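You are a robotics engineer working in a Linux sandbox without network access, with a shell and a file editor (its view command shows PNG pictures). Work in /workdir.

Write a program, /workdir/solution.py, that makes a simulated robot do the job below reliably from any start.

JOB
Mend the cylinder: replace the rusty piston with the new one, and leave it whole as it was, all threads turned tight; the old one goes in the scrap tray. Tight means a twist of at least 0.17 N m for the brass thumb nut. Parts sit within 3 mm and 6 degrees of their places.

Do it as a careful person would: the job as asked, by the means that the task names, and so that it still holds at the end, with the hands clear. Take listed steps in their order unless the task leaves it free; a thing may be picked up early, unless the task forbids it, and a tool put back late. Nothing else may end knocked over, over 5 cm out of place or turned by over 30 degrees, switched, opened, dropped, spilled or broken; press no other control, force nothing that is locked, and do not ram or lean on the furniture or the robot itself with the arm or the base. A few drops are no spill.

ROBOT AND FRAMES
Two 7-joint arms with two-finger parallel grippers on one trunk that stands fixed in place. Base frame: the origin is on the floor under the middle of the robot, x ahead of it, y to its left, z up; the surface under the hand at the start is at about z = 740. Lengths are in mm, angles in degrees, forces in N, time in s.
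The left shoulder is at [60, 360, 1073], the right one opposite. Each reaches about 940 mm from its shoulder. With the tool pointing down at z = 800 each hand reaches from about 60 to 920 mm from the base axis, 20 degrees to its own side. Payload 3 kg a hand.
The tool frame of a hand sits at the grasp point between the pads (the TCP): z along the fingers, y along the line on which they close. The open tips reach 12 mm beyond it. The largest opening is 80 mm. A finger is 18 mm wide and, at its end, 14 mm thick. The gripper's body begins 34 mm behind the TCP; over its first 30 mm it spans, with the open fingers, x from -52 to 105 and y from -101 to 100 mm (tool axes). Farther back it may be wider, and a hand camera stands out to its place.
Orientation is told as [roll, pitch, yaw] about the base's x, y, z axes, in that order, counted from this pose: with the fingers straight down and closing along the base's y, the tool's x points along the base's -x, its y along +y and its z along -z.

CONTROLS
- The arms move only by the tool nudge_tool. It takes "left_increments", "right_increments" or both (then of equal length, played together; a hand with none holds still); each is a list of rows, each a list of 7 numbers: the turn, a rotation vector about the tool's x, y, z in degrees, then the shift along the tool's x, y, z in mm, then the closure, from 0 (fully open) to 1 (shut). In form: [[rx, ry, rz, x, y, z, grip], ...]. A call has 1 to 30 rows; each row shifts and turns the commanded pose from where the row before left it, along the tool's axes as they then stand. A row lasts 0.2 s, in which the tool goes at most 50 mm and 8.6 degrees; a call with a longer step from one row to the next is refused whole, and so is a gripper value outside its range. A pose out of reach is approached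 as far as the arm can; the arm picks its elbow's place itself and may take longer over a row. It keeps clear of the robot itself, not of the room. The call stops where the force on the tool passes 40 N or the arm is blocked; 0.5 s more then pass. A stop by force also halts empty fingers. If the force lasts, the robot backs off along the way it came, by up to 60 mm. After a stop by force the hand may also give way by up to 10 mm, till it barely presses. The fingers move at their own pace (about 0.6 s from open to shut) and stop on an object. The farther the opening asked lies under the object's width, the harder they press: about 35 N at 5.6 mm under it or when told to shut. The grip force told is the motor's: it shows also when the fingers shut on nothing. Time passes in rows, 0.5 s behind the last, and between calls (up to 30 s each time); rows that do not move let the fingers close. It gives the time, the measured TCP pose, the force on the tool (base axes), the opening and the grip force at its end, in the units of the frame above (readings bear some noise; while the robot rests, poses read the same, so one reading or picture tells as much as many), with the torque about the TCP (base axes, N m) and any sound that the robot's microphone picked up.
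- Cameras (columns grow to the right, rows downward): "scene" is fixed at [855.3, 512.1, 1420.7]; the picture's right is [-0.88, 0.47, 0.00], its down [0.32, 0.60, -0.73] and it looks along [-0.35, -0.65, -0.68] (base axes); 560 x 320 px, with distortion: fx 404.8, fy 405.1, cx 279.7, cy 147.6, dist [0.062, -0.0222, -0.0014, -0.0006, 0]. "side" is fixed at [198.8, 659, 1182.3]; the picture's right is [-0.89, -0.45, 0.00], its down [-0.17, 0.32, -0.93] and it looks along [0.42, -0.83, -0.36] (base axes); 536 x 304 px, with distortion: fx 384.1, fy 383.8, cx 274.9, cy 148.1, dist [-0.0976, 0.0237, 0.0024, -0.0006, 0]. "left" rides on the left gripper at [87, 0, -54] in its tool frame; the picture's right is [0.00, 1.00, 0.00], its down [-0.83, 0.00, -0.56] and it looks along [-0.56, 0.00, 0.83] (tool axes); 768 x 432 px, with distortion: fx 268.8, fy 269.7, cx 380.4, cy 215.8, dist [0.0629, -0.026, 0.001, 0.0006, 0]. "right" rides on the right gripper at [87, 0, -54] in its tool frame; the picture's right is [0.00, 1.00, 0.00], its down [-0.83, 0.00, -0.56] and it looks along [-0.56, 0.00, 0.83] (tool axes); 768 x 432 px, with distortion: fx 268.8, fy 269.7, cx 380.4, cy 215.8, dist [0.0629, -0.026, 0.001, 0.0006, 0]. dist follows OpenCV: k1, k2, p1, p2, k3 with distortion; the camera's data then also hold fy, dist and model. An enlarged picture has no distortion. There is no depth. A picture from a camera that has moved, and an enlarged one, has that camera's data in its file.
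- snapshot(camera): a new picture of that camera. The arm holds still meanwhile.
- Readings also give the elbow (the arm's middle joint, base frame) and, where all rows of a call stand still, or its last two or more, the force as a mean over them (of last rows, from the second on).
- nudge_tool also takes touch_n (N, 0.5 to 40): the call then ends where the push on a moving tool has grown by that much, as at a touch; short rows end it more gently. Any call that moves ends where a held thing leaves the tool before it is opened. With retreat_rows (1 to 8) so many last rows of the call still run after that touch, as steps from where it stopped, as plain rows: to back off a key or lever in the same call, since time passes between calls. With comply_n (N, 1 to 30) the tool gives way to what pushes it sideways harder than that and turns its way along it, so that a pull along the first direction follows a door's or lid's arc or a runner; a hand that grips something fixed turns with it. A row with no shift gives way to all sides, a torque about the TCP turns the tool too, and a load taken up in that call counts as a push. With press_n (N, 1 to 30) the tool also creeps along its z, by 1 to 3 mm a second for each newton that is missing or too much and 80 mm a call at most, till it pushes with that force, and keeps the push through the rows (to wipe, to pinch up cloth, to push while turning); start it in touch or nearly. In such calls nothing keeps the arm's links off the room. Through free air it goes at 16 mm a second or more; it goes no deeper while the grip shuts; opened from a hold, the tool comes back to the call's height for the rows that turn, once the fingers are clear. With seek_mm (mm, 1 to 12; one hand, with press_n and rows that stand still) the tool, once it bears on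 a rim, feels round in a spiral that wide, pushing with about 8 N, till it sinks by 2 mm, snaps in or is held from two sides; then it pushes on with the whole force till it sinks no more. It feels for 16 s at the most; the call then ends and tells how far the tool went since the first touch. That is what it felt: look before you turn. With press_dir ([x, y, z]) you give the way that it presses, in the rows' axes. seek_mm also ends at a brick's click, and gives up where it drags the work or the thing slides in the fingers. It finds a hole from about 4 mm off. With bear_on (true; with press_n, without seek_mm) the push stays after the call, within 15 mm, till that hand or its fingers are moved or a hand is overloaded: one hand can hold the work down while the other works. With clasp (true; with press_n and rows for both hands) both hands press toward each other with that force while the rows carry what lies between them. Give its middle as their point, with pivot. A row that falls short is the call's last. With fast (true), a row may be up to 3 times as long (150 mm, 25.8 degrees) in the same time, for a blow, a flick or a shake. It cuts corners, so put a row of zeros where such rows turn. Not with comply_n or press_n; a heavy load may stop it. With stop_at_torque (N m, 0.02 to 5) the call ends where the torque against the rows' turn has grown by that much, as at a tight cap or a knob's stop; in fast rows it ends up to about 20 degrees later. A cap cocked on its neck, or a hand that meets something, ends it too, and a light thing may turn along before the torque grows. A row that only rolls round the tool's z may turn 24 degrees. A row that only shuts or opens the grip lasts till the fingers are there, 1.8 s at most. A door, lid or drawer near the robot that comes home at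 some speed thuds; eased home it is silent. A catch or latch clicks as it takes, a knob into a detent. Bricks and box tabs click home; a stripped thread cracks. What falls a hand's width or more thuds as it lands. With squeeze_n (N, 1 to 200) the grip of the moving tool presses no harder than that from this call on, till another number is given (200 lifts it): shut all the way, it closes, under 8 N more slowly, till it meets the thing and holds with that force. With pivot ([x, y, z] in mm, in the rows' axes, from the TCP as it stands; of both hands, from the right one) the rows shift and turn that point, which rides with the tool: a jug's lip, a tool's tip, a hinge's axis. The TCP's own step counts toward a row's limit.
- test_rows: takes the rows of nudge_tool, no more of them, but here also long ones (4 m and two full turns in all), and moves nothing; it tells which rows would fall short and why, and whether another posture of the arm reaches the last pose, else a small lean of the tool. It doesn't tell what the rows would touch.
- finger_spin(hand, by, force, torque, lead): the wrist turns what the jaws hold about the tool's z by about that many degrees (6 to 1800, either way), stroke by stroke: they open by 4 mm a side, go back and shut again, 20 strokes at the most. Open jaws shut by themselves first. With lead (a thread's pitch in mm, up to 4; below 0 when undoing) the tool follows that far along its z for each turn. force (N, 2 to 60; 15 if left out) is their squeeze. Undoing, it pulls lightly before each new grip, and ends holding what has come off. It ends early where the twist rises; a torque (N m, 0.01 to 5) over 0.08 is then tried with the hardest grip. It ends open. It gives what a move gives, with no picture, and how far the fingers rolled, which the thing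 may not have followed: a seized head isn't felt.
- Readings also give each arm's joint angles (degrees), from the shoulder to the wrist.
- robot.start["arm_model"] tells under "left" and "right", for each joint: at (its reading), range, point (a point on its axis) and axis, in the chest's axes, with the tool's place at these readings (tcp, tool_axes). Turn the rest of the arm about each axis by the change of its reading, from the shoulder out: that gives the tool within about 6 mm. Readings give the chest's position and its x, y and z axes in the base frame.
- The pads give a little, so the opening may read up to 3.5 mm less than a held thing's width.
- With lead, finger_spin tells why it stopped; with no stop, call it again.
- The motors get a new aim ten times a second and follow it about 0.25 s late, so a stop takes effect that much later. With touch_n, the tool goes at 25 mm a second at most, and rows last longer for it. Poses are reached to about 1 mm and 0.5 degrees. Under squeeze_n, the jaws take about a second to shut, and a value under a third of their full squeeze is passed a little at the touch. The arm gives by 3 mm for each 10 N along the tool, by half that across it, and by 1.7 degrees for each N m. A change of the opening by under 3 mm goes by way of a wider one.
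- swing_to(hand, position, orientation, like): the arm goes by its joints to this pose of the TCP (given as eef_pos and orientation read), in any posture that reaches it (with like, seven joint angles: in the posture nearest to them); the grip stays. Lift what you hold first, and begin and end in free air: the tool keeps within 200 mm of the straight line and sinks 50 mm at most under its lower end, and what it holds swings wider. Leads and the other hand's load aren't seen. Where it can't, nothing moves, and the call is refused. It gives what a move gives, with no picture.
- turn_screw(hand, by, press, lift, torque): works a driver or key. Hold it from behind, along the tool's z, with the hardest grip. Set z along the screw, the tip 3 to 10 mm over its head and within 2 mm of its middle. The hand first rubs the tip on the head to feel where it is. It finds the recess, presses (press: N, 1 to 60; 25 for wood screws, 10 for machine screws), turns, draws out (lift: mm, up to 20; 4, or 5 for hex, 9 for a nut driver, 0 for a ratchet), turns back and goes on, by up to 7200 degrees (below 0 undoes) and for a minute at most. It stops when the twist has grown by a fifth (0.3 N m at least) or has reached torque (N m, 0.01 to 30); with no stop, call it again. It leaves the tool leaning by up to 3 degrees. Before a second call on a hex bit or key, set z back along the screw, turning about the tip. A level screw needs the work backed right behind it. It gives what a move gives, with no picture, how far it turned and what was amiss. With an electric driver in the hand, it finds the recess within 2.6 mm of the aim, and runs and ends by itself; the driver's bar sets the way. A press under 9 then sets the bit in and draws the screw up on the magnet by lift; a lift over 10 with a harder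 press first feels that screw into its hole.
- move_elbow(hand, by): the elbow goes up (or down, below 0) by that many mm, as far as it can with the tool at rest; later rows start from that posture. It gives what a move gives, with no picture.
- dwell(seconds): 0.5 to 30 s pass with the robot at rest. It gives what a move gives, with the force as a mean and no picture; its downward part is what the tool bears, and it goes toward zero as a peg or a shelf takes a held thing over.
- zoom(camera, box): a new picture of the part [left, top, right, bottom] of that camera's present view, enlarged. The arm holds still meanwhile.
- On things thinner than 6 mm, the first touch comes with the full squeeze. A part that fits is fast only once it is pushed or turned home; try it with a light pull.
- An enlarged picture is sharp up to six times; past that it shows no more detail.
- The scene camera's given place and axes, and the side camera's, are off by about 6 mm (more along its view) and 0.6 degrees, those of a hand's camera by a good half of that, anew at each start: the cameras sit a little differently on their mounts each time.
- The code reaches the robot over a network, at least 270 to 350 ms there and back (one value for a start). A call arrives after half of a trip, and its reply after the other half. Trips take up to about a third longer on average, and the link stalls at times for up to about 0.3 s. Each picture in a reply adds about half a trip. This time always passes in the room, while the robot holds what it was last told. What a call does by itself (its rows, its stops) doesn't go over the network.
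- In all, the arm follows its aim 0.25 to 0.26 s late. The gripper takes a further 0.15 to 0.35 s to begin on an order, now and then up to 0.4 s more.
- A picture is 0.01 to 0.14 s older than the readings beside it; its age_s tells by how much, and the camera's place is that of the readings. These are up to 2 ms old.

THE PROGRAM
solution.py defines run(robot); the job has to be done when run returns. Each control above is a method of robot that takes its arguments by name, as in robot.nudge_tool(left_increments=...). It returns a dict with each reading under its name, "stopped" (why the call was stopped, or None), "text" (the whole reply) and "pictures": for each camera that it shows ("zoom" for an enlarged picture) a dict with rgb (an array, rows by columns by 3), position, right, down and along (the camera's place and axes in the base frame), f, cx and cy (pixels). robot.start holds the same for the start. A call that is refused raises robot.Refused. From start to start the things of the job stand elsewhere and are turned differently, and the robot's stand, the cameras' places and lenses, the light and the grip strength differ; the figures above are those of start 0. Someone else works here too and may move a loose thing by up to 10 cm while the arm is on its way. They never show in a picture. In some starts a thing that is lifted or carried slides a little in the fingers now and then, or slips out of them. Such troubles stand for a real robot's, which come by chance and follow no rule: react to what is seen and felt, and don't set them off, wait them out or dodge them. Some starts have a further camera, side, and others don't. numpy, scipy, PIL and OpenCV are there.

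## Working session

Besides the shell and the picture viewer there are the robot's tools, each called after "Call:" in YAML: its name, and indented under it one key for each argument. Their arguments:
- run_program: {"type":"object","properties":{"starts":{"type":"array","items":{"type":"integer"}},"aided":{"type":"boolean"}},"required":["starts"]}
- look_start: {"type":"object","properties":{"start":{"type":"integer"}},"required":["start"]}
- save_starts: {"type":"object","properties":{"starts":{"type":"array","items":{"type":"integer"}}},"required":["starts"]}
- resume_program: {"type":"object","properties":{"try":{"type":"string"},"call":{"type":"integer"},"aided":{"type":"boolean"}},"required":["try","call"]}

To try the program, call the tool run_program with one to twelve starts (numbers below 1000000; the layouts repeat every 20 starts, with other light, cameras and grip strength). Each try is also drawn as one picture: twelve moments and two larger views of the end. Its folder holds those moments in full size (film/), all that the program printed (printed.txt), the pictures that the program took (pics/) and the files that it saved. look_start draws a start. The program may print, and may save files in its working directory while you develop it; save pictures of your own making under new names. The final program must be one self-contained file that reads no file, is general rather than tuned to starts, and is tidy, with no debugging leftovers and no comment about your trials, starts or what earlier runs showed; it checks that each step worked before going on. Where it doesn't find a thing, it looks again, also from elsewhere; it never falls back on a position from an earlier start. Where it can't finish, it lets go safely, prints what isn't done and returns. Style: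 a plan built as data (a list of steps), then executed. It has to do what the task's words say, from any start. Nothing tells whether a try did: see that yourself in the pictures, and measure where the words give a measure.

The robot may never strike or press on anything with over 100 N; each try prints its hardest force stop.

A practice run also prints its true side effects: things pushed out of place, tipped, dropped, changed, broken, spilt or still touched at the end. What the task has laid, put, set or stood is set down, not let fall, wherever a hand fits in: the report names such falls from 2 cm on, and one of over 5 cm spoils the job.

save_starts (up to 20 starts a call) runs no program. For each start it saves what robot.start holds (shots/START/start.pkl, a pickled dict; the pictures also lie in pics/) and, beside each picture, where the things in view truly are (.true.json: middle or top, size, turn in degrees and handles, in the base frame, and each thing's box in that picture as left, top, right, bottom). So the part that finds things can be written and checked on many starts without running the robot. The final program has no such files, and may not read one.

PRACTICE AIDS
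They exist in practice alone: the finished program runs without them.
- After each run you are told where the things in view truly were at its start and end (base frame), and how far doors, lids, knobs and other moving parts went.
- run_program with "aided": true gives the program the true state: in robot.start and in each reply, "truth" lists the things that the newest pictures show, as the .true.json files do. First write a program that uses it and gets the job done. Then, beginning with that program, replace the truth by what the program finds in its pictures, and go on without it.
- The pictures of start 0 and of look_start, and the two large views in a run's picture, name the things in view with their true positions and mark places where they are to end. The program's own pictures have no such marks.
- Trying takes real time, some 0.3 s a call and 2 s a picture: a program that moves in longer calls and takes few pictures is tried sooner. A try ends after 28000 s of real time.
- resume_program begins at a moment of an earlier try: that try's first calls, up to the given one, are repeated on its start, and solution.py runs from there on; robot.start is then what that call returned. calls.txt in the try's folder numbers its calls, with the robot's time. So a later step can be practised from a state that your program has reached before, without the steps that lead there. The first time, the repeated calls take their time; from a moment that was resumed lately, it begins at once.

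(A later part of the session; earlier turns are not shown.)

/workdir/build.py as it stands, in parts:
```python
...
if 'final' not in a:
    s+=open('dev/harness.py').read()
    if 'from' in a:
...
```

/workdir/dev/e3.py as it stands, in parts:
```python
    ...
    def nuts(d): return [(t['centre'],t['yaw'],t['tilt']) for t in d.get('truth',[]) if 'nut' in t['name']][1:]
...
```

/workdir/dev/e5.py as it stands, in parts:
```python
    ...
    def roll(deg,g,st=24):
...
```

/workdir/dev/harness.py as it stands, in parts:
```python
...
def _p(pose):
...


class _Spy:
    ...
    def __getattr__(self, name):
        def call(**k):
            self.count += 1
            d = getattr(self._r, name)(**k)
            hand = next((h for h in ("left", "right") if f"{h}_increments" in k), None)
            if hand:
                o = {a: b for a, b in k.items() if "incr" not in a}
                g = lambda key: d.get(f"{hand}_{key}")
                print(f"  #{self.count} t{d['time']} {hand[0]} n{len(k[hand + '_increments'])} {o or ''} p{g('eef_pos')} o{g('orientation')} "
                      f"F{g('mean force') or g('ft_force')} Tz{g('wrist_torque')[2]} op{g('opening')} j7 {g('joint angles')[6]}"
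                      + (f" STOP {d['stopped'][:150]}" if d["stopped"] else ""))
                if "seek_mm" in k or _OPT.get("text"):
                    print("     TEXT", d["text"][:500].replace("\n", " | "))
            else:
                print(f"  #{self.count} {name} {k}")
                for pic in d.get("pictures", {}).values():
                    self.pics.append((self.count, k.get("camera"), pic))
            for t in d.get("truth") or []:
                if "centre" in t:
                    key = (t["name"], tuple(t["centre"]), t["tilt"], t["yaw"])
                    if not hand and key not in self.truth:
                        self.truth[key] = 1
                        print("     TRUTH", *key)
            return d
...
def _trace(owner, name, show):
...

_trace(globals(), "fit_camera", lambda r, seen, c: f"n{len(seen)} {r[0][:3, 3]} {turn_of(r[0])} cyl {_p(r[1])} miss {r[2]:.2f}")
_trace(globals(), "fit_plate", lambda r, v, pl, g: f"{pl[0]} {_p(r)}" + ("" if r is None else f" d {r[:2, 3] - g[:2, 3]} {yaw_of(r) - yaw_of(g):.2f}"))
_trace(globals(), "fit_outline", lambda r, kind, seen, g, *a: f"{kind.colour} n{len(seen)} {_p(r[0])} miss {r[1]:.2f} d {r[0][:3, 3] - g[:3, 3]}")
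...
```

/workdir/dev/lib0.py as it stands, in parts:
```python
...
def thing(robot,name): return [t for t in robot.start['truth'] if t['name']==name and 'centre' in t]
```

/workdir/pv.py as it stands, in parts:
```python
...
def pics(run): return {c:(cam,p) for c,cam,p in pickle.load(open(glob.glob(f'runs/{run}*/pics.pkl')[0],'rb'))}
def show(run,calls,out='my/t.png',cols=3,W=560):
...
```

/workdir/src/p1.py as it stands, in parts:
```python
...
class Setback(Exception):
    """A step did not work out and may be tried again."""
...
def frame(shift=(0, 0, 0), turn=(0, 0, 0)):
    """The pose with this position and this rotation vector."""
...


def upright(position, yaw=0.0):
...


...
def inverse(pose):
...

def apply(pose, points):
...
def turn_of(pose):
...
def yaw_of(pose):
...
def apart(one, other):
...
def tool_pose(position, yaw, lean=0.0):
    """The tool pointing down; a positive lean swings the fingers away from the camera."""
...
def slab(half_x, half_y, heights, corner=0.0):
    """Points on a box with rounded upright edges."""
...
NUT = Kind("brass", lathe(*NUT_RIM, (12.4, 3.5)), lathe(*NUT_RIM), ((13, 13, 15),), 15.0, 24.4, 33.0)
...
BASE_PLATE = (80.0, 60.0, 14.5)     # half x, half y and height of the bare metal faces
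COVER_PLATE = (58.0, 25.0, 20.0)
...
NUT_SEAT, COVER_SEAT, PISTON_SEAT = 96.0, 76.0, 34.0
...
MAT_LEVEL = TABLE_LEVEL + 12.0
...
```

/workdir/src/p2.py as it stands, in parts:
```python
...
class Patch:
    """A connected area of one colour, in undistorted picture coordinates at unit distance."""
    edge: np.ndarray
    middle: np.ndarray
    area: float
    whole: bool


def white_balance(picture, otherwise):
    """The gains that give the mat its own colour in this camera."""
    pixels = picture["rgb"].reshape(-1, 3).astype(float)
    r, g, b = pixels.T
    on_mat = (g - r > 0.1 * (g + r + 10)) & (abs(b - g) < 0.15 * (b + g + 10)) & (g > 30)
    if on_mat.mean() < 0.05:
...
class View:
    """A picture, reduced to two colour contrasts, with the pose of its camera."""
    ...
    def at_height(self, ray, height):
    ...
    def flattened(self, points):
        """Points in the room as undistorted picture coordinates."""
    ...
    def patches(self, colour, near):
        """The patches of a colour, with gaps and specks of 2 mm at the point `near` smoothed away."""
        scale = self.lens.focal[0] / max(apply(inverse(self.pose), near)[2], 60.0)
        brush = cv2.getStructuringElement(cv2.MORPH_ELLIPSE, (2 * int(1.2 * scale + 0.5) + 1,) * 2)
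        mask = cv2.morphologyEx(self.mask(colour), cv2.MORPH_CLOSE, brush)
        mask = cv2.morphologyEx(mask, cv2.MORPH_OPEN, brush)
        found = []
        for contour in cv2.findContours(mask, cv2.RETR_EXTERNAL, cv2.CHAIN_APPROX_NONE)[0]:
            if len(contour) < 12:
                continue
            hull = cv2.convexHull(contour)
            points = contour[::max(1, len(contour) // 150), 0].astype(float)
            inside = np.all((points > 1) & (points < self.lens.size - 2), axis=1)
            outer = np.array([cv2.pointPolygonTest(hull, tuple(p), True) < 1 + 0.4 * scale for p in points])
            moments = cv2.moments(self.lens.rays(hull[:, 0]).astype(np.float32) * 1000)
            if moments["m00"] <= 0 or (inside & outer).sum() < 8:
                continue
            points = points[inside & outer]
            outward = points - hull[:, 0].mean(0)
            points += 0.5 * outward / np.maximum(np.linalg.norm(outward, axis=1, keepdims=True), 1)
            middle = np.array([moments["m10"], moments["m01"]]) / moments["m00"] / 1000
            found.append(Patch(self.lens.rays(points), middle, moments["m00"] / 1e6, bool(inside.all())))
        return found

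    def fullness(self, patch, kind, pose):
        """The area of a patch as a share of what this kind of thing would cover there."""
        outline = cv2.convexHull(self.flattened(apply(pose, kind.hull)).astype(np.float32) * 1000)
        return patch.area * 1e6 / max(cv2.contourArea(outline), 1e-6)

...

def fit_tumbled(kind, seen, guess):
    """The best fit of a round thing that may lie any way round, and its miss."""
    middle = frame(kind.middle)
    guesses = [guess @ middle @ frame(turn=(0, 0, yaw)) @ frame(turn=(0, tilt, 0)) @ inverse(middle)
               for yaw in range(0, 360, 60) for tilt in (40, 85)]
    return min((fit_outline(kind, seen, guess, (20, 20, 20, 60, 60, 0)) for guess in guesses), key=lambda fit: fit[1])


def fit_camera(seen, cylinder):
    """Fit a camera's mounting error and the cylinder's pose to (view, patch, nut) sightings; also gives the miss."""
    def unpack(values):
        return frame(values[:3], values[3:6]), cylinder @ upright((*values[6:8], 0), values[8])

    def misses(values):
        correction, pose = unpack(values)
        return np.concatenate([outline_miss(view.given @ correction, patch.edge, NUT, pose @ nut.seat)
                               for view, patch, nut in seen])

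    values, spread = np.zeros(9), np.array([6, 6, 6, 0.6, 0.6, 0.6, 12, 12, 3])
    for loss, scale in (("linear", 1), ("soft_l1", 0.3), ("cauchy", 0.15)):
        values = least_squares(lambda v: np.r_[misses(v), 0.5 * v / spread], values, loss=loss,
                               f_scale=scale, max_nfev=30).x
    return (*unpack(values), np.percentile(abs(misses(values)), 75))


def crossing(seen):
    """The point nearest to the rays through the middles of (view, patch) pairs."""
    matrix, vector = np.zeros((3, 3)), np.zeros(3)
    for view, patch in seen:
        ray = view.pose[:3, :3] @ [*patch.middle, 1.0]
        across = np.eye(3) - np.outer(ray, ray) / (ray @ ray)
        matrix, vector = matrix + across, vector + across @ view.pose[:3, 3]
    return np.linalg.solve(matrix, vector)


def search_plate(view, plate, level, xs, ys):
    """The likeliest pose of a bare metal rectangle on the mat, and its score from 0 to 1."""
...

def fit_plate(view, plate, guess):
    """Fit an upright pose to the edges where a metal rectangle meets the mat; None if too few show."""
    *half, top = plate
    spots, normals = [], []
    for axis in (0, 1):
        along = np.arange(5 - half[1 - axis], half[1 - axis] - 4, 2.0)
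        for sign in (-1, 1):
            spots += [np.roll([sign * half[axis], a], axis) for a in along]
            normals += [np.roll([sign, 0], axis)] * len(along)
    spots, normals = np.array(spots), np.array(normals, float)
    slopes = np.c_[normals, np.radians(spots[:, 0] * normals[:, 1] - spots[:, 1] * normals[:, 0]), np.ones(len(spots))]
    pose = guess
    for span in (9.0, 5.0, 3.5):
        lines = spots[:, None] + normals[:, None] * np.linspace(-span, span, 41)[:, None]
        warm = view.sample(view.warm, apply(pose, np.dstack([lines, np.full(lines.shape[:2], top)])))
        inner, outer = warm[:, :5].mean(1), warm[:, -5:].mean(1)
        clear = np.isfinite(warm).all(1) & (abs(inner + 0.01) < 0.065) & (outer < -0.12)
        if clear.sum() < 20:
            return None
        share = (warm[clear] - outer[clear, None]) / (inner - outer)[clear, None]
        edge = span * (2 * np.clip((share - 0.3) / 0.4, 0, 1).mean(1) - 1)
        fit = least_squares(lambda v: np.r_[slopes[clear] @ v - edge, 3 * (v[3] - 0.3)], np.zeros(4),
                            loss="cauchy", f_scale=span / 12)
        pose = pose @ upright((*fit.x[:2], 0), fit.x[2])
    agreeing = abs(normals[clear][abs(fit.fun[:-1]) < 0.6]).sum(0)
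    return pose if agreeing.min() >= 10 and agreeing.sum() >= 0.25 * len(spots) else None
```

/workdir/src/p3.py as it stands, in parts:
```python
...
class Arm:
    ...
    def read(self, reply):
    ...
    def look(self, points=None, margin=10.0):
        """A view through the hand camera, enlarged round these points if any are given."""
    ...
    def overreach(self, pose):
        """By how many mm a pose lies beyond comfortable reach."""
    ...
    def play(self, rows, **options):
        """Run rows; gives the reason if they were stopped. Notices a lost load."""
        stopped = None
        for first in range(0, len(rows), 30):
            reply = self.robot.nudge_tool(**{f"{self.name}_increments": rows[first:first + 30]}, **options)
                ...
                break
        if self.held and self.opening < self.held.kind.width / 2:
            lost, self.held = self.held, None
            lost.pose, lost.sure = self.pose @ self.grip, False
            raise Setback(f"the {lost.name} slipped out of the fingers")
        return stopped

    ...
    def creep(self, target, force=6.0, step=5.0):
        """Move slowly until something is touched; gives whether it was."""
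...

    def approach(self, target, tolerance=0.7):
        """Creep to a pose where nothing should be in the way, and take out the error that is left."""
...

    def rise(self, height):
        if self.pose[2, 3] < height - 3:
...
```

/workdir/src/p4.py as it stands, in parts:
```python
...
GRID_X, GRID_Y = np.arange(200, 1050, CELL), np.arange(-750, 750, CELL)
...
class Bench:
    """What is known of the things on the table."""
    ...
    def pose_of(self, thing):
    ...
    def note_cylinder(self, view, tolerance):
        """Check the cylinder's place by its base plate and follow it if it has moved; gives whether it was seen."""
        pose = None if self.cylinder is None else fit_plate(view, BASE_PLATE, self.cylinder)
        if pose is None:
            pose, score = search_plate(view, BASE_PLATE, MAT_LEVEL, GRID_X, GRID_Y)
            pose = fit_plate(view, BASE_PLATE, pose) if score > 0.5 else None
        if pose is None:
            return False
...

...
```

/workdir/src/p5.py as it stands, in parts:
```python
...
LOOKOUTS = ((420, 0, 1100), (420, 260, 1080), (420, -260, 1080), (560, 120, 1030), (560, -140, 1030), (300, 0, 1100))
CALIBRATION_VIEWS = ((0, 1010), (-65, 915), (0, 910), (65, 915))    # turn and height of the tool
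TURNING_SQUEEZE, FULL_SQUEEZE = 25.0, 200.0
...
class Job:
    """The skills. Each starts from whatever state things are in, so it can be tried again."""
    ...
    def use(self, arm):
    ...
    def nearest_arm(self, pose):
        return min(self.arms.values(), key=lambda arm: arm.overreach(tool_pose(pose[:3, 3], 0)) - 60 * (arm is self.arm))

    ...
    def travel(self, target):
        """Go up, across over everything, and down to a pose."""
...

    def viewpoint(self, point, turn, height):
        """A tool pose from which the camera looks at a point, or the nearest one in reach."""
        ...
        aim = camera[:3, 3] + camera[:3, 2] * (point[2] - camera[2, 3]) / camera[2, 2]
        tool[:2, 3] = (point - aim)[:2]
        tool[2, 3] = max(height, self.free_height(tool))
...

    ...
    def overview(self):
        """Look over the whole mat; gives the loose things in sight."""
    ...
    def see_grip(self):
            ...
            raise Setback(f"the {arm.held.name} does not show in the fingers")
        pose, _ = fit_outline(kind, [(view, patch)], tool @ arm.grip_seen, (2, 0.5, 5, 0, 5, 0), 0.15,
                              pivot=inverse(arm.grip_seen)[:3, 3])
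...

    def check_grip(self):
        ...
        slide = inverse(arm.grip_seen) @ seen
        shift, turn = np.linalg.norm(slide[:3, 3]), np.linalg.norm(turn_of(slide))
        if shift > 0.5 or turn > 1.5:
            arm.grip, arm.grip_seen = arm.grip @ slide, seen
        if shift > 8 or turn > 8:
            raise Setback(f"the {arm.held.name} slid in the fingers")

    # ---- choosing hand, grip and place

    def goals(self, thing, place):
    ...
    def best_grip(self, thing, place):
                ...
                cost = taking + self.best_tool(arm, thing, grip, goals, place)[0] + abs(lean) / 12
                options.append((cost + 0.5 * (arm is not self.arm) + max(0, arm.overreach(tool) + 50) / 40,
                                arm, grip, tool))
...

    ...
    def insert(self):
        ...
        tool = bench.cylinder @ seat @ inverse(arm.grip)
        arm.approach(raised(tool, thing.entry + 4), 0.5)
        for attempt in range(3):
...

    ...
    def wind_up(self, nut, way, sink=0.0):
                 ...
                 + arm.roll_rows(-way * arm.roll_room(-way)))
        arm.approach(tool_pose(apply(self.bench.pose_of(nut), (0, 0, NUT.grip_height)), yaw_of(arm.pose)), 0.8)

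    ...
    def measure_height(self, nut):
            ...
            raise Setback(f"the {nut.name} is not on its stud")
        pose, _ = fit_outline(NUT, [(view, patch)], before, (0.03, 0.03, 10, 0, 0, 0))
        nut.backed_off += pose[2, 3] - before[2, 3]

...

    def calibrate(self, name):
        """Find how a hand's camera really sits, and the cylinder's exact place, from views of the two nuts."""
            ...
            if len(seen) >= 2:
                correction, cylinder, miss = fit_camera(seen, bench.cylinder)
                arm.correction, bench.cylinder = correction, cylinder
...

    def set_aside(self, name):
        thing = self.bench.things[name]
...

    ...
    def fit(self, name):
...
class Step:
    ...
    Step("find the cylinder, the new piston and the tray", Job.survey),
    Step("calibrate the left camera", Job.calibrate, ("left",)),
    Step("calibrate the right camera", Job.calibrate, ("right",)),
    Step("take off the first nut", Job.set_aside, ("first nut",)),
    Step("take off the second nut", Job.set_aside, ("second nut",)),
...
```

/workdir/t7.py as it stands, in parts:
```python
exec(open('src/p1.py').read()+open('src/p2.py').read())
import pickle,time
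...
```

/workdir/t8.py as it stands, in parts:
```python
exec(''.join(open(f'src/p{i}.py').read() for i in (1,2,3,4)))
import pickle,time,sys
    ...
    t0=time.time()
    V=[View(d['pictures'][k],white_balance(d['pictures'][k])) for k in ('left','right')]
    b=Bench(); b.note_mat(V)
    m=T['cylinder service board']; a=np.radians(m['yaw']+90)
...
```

View /workdir/my/t.png

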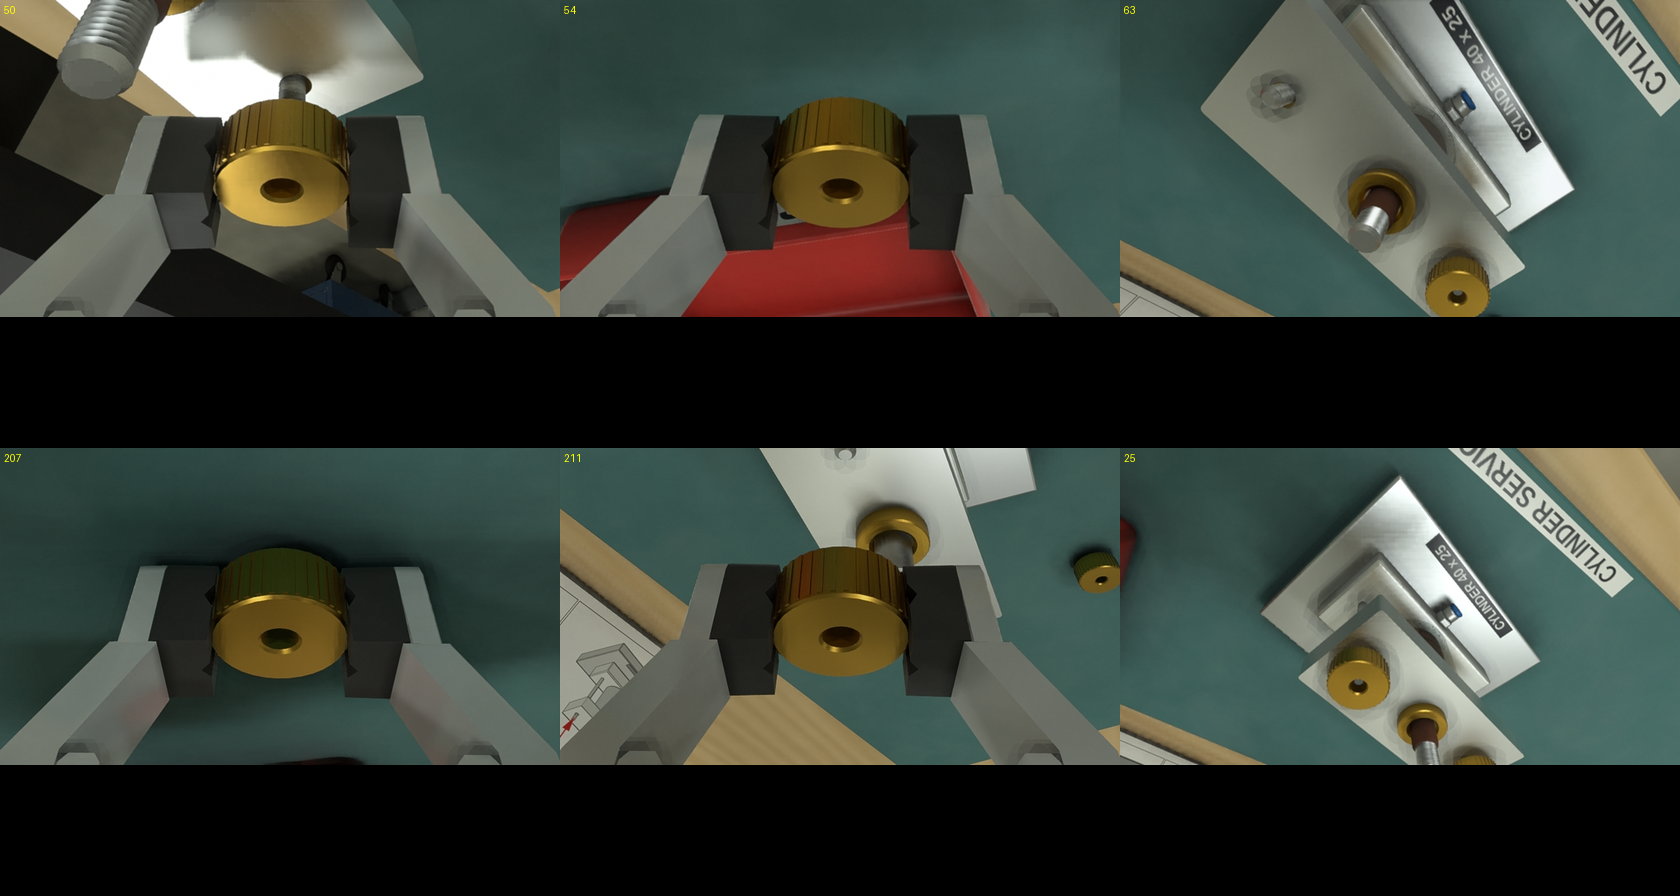

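```bash
cd /workdir; python3 - <<'E'
s=open('src/p2.py').read()
a=s.index('    def fullness('); b=s.index('def fit_tumbled')
s=s[:a]+'''    def silhouette(self, points):
        """The outline of points in the room, in thousandths of undistorted picture coordinates."""
        return cv2.convexHull(self.flattened(points).astype(np.float32) * 1000)

    def match(self, patch, kind, pose):
        """How many mm a patch lies from where a thing would show, and what share of its area it has."""
        middle, area = middle_and_area(self.silhouette(apply(pose, kind.hull)))
        depth = apply(inverse(self.pose) @ pose, kind.middle)[2]
        return np.linalg.norm(patch.middle - middle) * abs(depth), patch.area / area

    def patch_of(self, kind, pose, within):
        """The patch that shows a thing expected at this pose, or None."""
        matches = [(*self.match(patch, kind, pose), patch) for patch in self.patches(kind.colour, apply(pose, kind.middle))]
        matches = [(distance, patch) for distance, share, patch in matches if distance < within and 0.4 < share < 2.2]
        return min(matches, key=lambda match: match[0])[1] if matches else None

    def sightings(self, kind, level):
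        """Poses of all that could be this kind of thing standing at this level, with their patches."""
        found = [(upright(self.at_height(patch.middle, level + kind.middle[2]) - kind.middle), patch)
                 for patch in self.patches(kind.colour, self.at_height((0, 0), level))]
        return [(pose, patch) for pose, patch in found if 0.45 < self.match(patch, kind, pose)[1] < 2.0]


def outline_miss(camera, edge, kind, pose):
    """By what angle, in radians, each ray of a patch's edge misses the outline of a thing."""
    def beyond(points):
        local = apply(inverse(camera) @ pose, points)
        flat = local[:, :2] / np.maximum(local[:, 2:], 1.0)
        corners = flat[cv2.convexHull(flat.astype(np.float32), returnPoints=False)[:, 0]]
        normals = (np.roll(corners, -1, axis=0) - corners) @ [[0, -1], [1, 0]]
        normals /= np.linalg.norm(normals, axis=1, keepdims=True) + 1e-12
        return (edge @ normals.T - (corners * normals).sum(1)).max(1)
    return np.maximum(beyond(kind.hull), 0) + np.minimum(beyond(kind.core), 0)


def solve(misses, spread, tolerance):
    """The values near zero that fit most of the misses to this tolerance, and the typical miss that is left."""
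    def descend(values, loss, scale):
        return least_squares(lambda v: np.r_[misses(v), v / spread], values, loss=loss, f_scale=scale, max_nfev=40)
    zero = np.zeros(len(spread))
    rough = descend(descend(zero, "linear", 1).x, "soft_l1", 2 * tolerance).x
    values = min((descend(start, "cauchy", tolerance) for start in (zero, rough)), key=lambda fit: fit.cost).x
    return values, np.percentile(abs(misses(values)), 70)


def fit_outline(kind, seen, guess, spread, tolerance=0.3, pivot=None):
    """Fit a pose to (view, patch) pairs; gives it and the typical miss in mm.

    `spread` says how far it may stray from the guess: three shifts and three turns
    along the guess's own axes, about the pivot or the thing's middle; 0 holds one fast.
    """
    spread = np.array(spread, float)
    middle = frame(kind.middle if pivot is None else pivot)
    ranges = [apart(view.pose, guess @ frame(kind.middle)) for view, _ in seen]

    def pose_at(values):
        change = np.zeros(6)
        change[spread > 0] = values
        return guess @ middle @ frame(change[:3], change[3:]) @ inverse(middle)

    def misses(values):
        return np.concatenate([distance * outline_miss(view.pose, patch.edge, kind, pose_at(values))
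                               for (view, patch), distance in zip(seen, ranges)])

    values, miss = solve(misses, spread[spread > 0], tolerance)
    return pose_at(values), miss


'''+s[b:]
a=s.index('def fit_camera('); b=s.index('def crossing')
s=s[:a]+'''def fit_cameras(seen, cylinder):
    """Fit the cameras' mounting errors and the cylinder's pose to (camera, view, patch, nut) sightings."""
    cameras = sorted({camera for camera, *_ in seen})

    def unpack(values):
        corrections = {camera: frame(v[:3], v[3:]) for camera, v in zip(cameras, values[3:].reshape(-1, 6))}
        return corrections, cylinder @ upright((*values[:2], 0), values[2])

    def misses(values):
        corrections, pose = unpack(values)
        return np.concatenate([apart(view.given, cylinder @ nut.seat)
                               * outline_miss(view.given @ corrections[camera], patch.edge[::3], NUT, pose @ nut.seat)
                               for camera, view, patch, nut in seen])

    values, miss = solve(misses, np.array([25, 25, 6] + [12, 12, 12, 1.2, 1.2, 1.2] * len(cameras)), 0.2)
    return (*unpack(values), miss)


'''+s[b:]
s=s.replace('''            moments = cv2.moments(self.lens.rays(hull[:, 0]).astype(np.float32) * 1000)
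            if moments["m00"] <= 0 or (inside & outer).sum() < 8:
                continue
''','''            if (inside & outer).sum() < 8:
                continue
''').replace('''            middle = np.array([moments["m10"], moments["m01"]]) / moments["m00"] / 1000
            found.append(Patch(self.lens.rays(points), middle, moments["m00"] / 1e6, bool(inside.all())))
''','''            outline = self.lens.rays(hull[:, 0]).astype(np.float32) * 1000
            found.append(Patch(self.lens.rays(points), *middle_and_area(outline)))
''').replace('''    area: float
    whole: bool
''','''    area: float


def middle_and_area(outline):
    """Of an outline given in thousandths."""
    moments = cv2.moments(outline)
    area = max(moments["m00"], 1e-9)
    return np.array([moments["m10"], moments["m01"]]) / area / 1000, area / 1e6
''')
s=s.replace('''def fit_plate(view, plate, guess):
    """Fit an upright pose to the edges where a metal rectangle meets the mat; None if too few show."""
''','''def fit_plate(view, plate, guess, screen=None):
    """Fit an upright pose to the edges where a metal rectangle meets the mat; None if too few show.

    Edges behind or right beside the outline of the points `screen` do not count.
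    """
''')
s=s.replace('''    spots, normals = np.array(spots), np.array(normals, float)
''','''    spots, normals = np.array(spots), np.array(normals, float)
    if screen is not None:
        outline = view.silhouette(screen)
        rays = view.flattened(apply(guess, np.c_[spots, np.full(len(spots), top)]))
        shown = [cv2.pointPolygonTest(outline, tuple(1000 * ray), True) < -35 for ray in rays]
        spots, normals = spots[shown], normals[shown]
''').replace("agreeing.sum() >= 0.25 * len(spots)","agreeing.sum() >= 0.3 * len(spots)")
open('src/p2.py','w').write(s)

s=open('src/p4.py').read()
s=s.replace('''        pose = None if self.cylinder is None else fit_plate(view, BASE_PLATE, self.cylinder)
        if pose is None:
            pose, score = search_plate(view, BASE_PLATE, MAT_LEVEL, GRID_X, GRID_Y)
            pose = fit_plate(view, BASE_PLATE, pose) if score > 0.5 else None
''','''        def fit(guess):
            cover = self.things["cover"]
            where = guess @ cover.seat if cover.fitted else cover.pose
            return fit_plate(view, BASE_PLATE, guess, apply(where, slab(*COVER_PLATE[:2], (6, COVER_PLATE[2]))))

        pose = None if self.cylinder is None else fit(self.cylinder)
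        if pose is None:
            pose, score = search_plate(view, BASE_PLATE, MAT_LEVEL, GRID_X, GRID_Y)
            pose = fit(pose) if score > 0.5 else None
''')
open('src/p4.py','w').write(s)

s=open('src/p3.py').read()
s=s.replace('''        if self.held and self.opening < self.held.kind.width / 2:
            lost, self.held = self.held, None
            lost.pose, lost.sure = self.pose @ self.grip, False
            raise Setback(f"the {lost.name} slipped out of the fingers")
''','''        if self.held:
            self.held.pose = self.pose @ self.grip
            if self.opening < self.held.kind.width / 2:
                lost, self.held, self.held.sure = self.held, None, False
                raise Setback(f"the {lost.name} slipped out of the fingers")
''').replace("lost, self.held, self.held.sure = self.held, None, False\n","lost, self.held = self.held, None\n                lost.sure = False\n")
a=s.index('    def approach('); b=s.index('    def rise(')
s=s[:a]+'''    def approach(self, target):
        """Creep to a pose where nothing should be in the way, and take out most of the error that is left."""
        for share in (1.0, 0.7, 0.7):
            error = target[:3, 3] - self.pose[:3, 3]
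            if np.linalg.norm(error * (1, 1, 0.6)) < 1.0 and np.linalg.norm(turn_of(inverse(self.pose) @ target)) < 1.0:
                break
            if self.creep(frame((share - 1) * error) @ target):
                raise Setback(f"something is in the way of the {self.name} hand")

'''+s[b:]
open('src/p3.py','w').write(s)

s=open('src/p5.py').read()
s=s.replace("CALIBRATION_VIEWS = ((0, 1010), (-65, 915), (0, 910), (65, 915))    # turn and height of the tool","CALIBRATION_VIEWS = ((0, 1000, 0), (0, 940, 110), (-65, 915, 0), (65, 915, 0), (0, 940, -110))  # turn, height, aside")
s=s.replace('''    def viewpoint(self, point, turn, height):''','''    def viewpoint(self, point, turn, height, aside=0.0):''')
s=s.replace("tool[:2, 3] = (point - aim)[:2]","tool[:2, 3] = (point - aim + aside * tool[:3, 1])[:2]")
a=s.index('    def calibrate('); b=s.index('    def set_aside(')
s=s[:a]+'''    def calibrate(self):
        """Find how the hand cameras really sit, and the cylinder's exact place, from views of the two nuts."""
        bench, seen, miss = self.bench, [], np.inf
        for arm in sorted(self.arms.values(), key=lambda arm: arm is not self.arm):
            self.use(arm)
            for turn, height, aside in CALIBRATION_VIEWS:
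                self.travel(self.viewpoint(apply(bench.cylinder, (0, 0, NUT_SEAT + 10)), turn, height, aside))
                view = arm.look(np.concatenate([apply(bench.pose_of(nut), NUT.hull) for nut in bench.nuts]), 20.0)
                patches = [(view.patch_of(NUT, bench.pose_of(nut), 18.0), nut) for nut in bench.nuts]
                seen += [(arm.name, view, patch, nut) for patch, nut in patches if patch]
                if len(seen) >= 2:
                    corrections, bench.cylinder, miss = fit_cameras(seen, bench.cylinder)
                    for name, correction in corrections.items():
                        self.arms[name].correction = correction
        if len(seen) < 12 or miss > 0.35:
            for arm in self.arms.values():
                arm.correction = np.eye(4)
            self.overview()
            raise Setback("the views of the nuts do not agree")

'''+s[b:]
s=s.replace('''    Step("calibrate the left camera", Job.calibrate, ("left",)),
    Step("calibrate the right camera", Job.calibrate, ("right",)),
''','''    Step("calibrate the hand cameras", Job.calibrate),
''')
s=s.replace("thing.entry + 4), 0.5)","thing.entry + 4))").replace("yaw_of(arm.pose)), 0.8)","yaw_of(arm.pose)))")
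s=s.replace("- 60 * (arm is self.arm))","- 120 * (arm is self.arm))").replace("cost + 0.5 * (arm is not self.arm)","cost + 1.0 * (arm is not self.arm)")
s=s.replace('''        return min(self.arms.values(), key=lambda arm: arm.overreach(tool_pose(pose[:3, 3], 0)) - 120 * (arm is self.arm))
''','''        """The arm at work if it reaches a place with ease, else the nearer one."""
        tool = tool_pose(pose[:3, 3], 0)
        if self.arm and self.arm.overreach(tool) < -30:
            return self.arm
        return min(self.arms.values(), key=lambda arm: arm.overreach(tool))
''')
s=s.replace('''(2, 0.5, 5, 0, 5, 0), 0.15,''','''(0.7, 0.5, 3, 0, 2, 0), 0.2,''')
s=s.replace('''        shift, turn = np.linalg.norm(slide[:3, 3]), np.linalg.norm(turn_of(slide))
        if shift > 0.5 or turn > 1.5:
            arm.grip, arm.grip_seen = arm.grip @ slide, seen
        if shift > 8 or turn > 8:
''','''        shift, turn = np.linalg.norm(slide[:3, 3]), np.linalg.norm(turn_of(slide))
        before, now = (apply(inverse(arm.mount) @ grip, arm.held.kind.middle) for grip in (arm.grip_seen, seen))
        if np.linalg.norm(np.cross(before, now)) / np.linalg.norm(now) < 0.7 and turn < 3:
            return
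        print("SLIDE", slide[:3, 3], turn_of(slide))
        arm.grip, arm.grip_seen = arm.grip @ slide, seen
        if shift > 8 or turn > 8:
''')
open('src/p5.py','w').write(s)
s=open('dev/harness.py').read()
s=s.replace('''_trace(globals(), "fit_camera", lambda r, seen, c: f"n{len(seen)} {r[0][:3, 3]} {turn_of(r[0])} cyl {_p(r[1])} miss {r[2]:.2f}")''','''_trace(globals(), "fit_cameras", lambda r, seen, c: f"n{len(seen)} " + " ".join(f"{k} {v[:3, 3]} {turn_of(v)}" for k, v in r[0].items()) + f" cyl {_p(r[1])} miss {r[2]:.2f}")''')
s=s.replace("lambda r, v, pl, g: f","lambda r, v, pl, g, *a: f")
s=s.replace('''{d['stopped'][:150]}''','''{d['stopped'].replace('the force on the tool changed by as much as was asked', 'TOUCH').split('; the commanded')[0][:260]}''')
open('dev/harness.py','w').write(s)
E
cat > t9.py <<'E'
exec(''.join(open(f'src/p{i}.py').read() for i in (1,2,3,4)))
import pickle,time
from pv import pics
np.set_printoptions(precision=2,suppress=True,linewidth=160)
P=pics('009'); st=pickle.load(open('runs/009_start0/state_9.pkl','rb'))[2]; A=st['arms']
def V(c): return View(P[c][1],A[P[c][0]]['gains'],A[P[c][0]]['correction'])
b=Bench(); b.cylinder=C=upright((517.2,31.6,752),80.2)
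seen=[(P[c][0],V(c),V(c).patch_of(NUT,b.pose_of(n),10),n) for c in (5,7,9,11,14,16,18,20) for n in b.nuts]
t=time.time(); cor,cyl,m=fit_cameras(seen,C); print({k:(v[:3,3],turn_of(v)) for k,v in cor.items()},cyl[:3,3],yaw_of(cyl),m,time.time()-t)
for k in cor: A[k]['correction']=cor[k]
for c in (22,25,61,63,111,115,199,210,130,133,146,165,176,188):
    b.cylinder=cyl; cv=b.things['cover']; cv.fitted=c<120 or c>195; cv.pose=upright((480,328,752),176) if c!=188 else upright((519.8,33.8,899),81)
    ok=b.note_cylinder(V(c),0); print(c,P[c][0],ok,b.cylinder[:2,3]-cyl[:2,3],round(yaw_of(b.cylinder)-yaw_of(cyl),2))
g=inverse(tool_pose((0,0,15),0))
for c in (50,54,100,104,207,211):
    v=V(c); tool=v.given@inverse(np.mean(A[P[c][0]]['mounts'],0)); p=v.patch_of(NUT,tool@g,30)
    q,m=fit_outline(NUT,[(v,p)],tool@g,(0.7,0.5,3,0,2,0),0.2,pivot=inverse(g)[:3,3]); r=inverse(tool)@q; print(c,r[:3,3],turn_of(inverse(g)@r),m)
E
python3 t9.py; python3 build.py
```

```text
{'left': (array([ 0.33,  2.18, -1.45]), array([ 0.07,  0.  , -0.36])), 'right': (array([ 5.4 , -0.37,  1.42]), array([ 0.22,  0.3 , -0.01]))} [517.26  31.63 752.  ] 80.04859483327368 0.1379754478209786 6.23212742805481
22 right True [0.33 0.42] 0.16
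25 right True [0.27 0.4 ] 0.06
61 right True [0.09 0.17] 0.08
63 right True [0.5 0.3] 0.19
111 right True [-0.01  0.11] 0.26
115 left True [-0.05 -0.04] 0.27
199 left True [-1.44  0.37] 0.09
210 left True [0.2  0.04] 0.47
130 left True [-1.38  0.43] 0.12
133 right True [0.37 0.15] 0.22
146 right True [ 0.34 -0.05] 0.24
165 left True [-0.18 -0.01] 0.45
176 left True [-2.03  0.19] 0.01
188 left True [ 0.07 -0.24] 0.5
50 [ 0.17 -0.07 15.23] [0.   1.02 0.  ] 0.04138100740261983
54 [ 1.04 -0.25 14.59] [-0.    0.13  0.  ] 0.07809377975318302
100 [ 0.7  -0.23 15.68] [-0.    2.27  0.  ] 0.0567827779569901
104 [ 2.87 -0.3  14.63] [-0.   0.1  0. ] 0.07014739585494681
207 [ 0.13 -0.3  14.42] [-0.    0.52 -0.  ] 0.03713931760854167
211 [33.98  4.31 -6.41] [ 0.   15.62 -0.  ] 0.20092020890464893
1387 lines
```

```bash
cd /workdir; python3 - <<'E'
s=open('src/p2.py').read()
a=s.index('def solve('); b=s.index('def fit_outline')
s=s[:a]+'''def solve(misses, patches, spread, tolerance):
    """The values near zero that fit most misses to this tolerance, and the typical miss that is left.

    Errors along an edge hang together, so a patch counts as eight measurements.
    """
    def descend(start, scale):
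        def residuals(values):
            miss = misses(values * spread)
            softened = np.sign(miss) * scale * np.sqrt(np.log1p((miss / scale) ** 2))
            return np.r_[softened * np.sqrt(8 * patches / len(miss)) / tolerance, values]
        return least_squares(residuals, start, ftol=1e-3, xtol=1e-4, max_nfev=25)

    zero = np.zeros(len(spread))
    best = min((descend(start, tolerance) for start in (zero, descend(zero, 30 * tolerance).x)), key=lambda fit: fit.cost)
    return best.x * spread, np.percentile(abs(misses(best.x * spread)), 70)


'''+s[b:]
s=s.replace("solve(misses, spread[spread > 0], tolerance)","solve(misses, len(seen), spread[spread > 0], tolerance)")
s=s.replace("solve(misses, np.array([25, 25, 6] + [12, 12, 12, 1.2, 1.2, 1.2] * len(cameras)), 0.2)","solve(misses, len(seen), np.array([15, 15, 3] + [4, 4, 4, 0.4, 0.4, 0.4] * len(cameras)), 0.2)")
open('src/p2.py','w').write(s)
s=open('src/p5.py').read()
s=s.replace('''        pose, _ = fit_outline(kind, [(view, patch)], tool @ arm.grip_seen, (0.7, 0.5, 3, 0, 2, 0), 0.2,
                              pivot=inverse(arm.grip_seen)[:3, 3])
''','''        for spread in ((0.5, 0.5, 2, 0, 1.5, 0), (3, 0.5, 10, 0, 20, 0)):
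            pose, miss = fit_outline(kind, [(view, patch)], tool @ arm.grip_seen, spread, pivot=inverse(arm.grip_seen)[:3, 3])
            if miss < 0.4:
                break
''')
s=s.replace("(0.03, 0.03, 10, 0, 0, 0)","(0.2, 0.2, 10, 0, 0, 0)")
open('src/p5.py','w').write(s)
E
sed -i 's/(0.7,0.5,3,0,2,0),0.2/(0.5,0.5,2,0,1.5,0),0.3/' t9.py; python3 t9.py; sed -i "s/white_balance(d\['pictures'\]\[k\])/white_balance(d['pictures'][k],np.ones(3))/; s/b.note_mat(V)/[b.note_mat(v) for v in V]/" t8.py; python3 t8.py | cut -c40-; python3 build.py
```

```text
{'left': (array([ 0.35,  2.19, -1.46]), array([ 0.07, -0.  , -0.26])), 'right': (array([ 5.39, -0.36,  1.42]), array([0.22, 0.3 , 0.08]))} [517.27  31.62 752.  ] 79.96201184036101 0.13681481221798 3.252821683883667
22 right True [0.36 0.4 ] 0.15
25 right True [0.31 0.47] 0.06
61 right True [0.12 0.17] 0.07
63 right True [0.41 0.38] 0.2
111 right True [0.03 0.11] 0.26
115 left True [ 0.01 -0.06] 0.27
199 left True [-1.47  0.35] 0.07
210 left True [0.21 0.1 ] 0.46
130 left True [-1.4  0.4] 0.1
133 right True [0.34 0.21] 0.23
146 right True [ 0.36 -0.05] 0.24
165 left True [-0.11  0.09] 0.44
176 left True [-2.04  0.17] -0.01
188 left True [ 0.14 -0.25] 0.5
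50 [ 0.04 -0.11 15.32] [-0.    0.17  0.  ] 0.04160024831388104
54 [ 0.1  -0.31 15.05] [-0.    0.18 -0.  ] 0.08924160440858951
100 [ 0.17 -0.24 15.97] [-0.    0.35  0.  ] 0.08478674372464927
104 [ 0.26 -0.34 15.97] [0.   0.37 0.  ] 0.11285966448322075
207 [ 0.01 -0.3  14.49] [-0.    0.05  0.  ] 0.05013115113869275
211 [ 0.08 -0.29 14.51] [ 0.    0.12 -0.  ] 0.4299755000512955
 cyl [True, True] [ 1.8 -6.6] 0.1 new [1, 0] [-2.3 -1.1] scr [1, 1] [ 0.2 -8.4] 1.6
 cyl [True, True] [0.6 2.2] 0.2 new [1, 1] [2.2 4.1] scr [0, 1] [-0.9 -0.5] 1.9
 cyl [True, True] [-8.6 -4.3] 0.0 new [1, 1] [-2.4 -7.9] scr [1, 1] [-14.2  -3.5] 1.9
cyl [False, False]  1.6
cyl [False, True] [2.  0.5] -0.5 new [1, 1] [-1.6 -1.1] scr [1, 1] [-1.3 -1.4] 2.3
 cyl [True, True] [-1.   3.5] -0.2 new [1, 1] [-6.3  2. ] scr [1, 1] [-0.6 -1.3] 1.6
] cyl [False, True] [ 3.1 -2.3] -0.2 new [1, 0] [2.5 4.2] scr [1, 1] [4.8 0.2] 2.4
 cyl [True, True] [1.  0.7] -0.1 new [1, 1] [-7.  -1.6] scr [0, 1] [-2.6  2.6] 1.7
 cyl [False, True] [-0.5 -2.8] -0.2 new [1, 1] [0.6 2. ] scr [1, 1] [-2.9 -3.4] 2.1
 cyl [True, True] [-6.3  4.2] 0.4 new [1, 1] [-7.9  2.4] scr [1, 1] [-2.9 -0.1] 1.7
] cyl [True, True] [-1.8 -2.6] -0.2 new [1, 0] [-4.3 -6.2] scr [0, 1] [-2.3 -4.3] 1.4
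 cyl [False, True] [-0.5 -0.9] -0.5 new [1, 1] [2.  0.9] scr [1, 1] [-2.7 -2.7] 2.1
 cyl [True, True] [-2.5  0.5] 0.4 new [1, 1] [1.1 0.4] scr [1, 1] [-2.7  7. ] 1.4
] cyl [True, True] [2.6 3.7] 0.5 new [1, 1] [2.9 5.3] scr [1, 1] [0.  7.8] 1.7
7] cyl [True, True] [6.4 6.6] -0.4 new [1, 1] [11.5 12.1] scr [1, 1] [5.4 1.1] 2.5
 cyl [True, True] [-1.3 -0. ] 0.3 new [1, 1] [-39.8   3.5] scr [1, 1] [-8.1 -2.7] 1.3
 cyl [True, True] [-2.1 -4.4] 0.4 new [1, 1] [ 0.6 -1.8] scr [1, 1] [-1.6  0.8] 1.2
 cyl [True, True] [-2.4 -3.3] 0.4 new [1, 1] [-0.7  4.4] scr [1, 1] [-5.4 -4.7] 2.0
] cyl [True, True] [-1.4  0.1] -0.1 new [1, 1] [0.3 2.5] scr [1, 1] [-5.5  1.1] 2.6
] cyl [True, True] [-0.1  2.5] 0.4 new [0, 0]  scr [1, 1] [3.3 6.4] 1.4
1396 lines
```

```bash
cd /workdir; ls; wc -l src/*.py dev/*.py
```

```text
build.py
dev
mont.py
my
pics
pv.py
runs
shots
solution.py
src
start0
t1.py
t2.py
t3.py
t4.py
t5.py
t6.py
t7.py
t8.py
t9.py
truth.py
  149 src/p1.py
  290 src/p2.py
  155 src/p3.py
  166 src/p4.py
  523 src/p5.py
   17 dev/e1.py
   16 dev/e2.py
   25 dev/e3.py
   13 dev/e4.py
   35 dev/e5.py
  113 dev/harness.py
   39 dev/lib0.py
 1541 total
```

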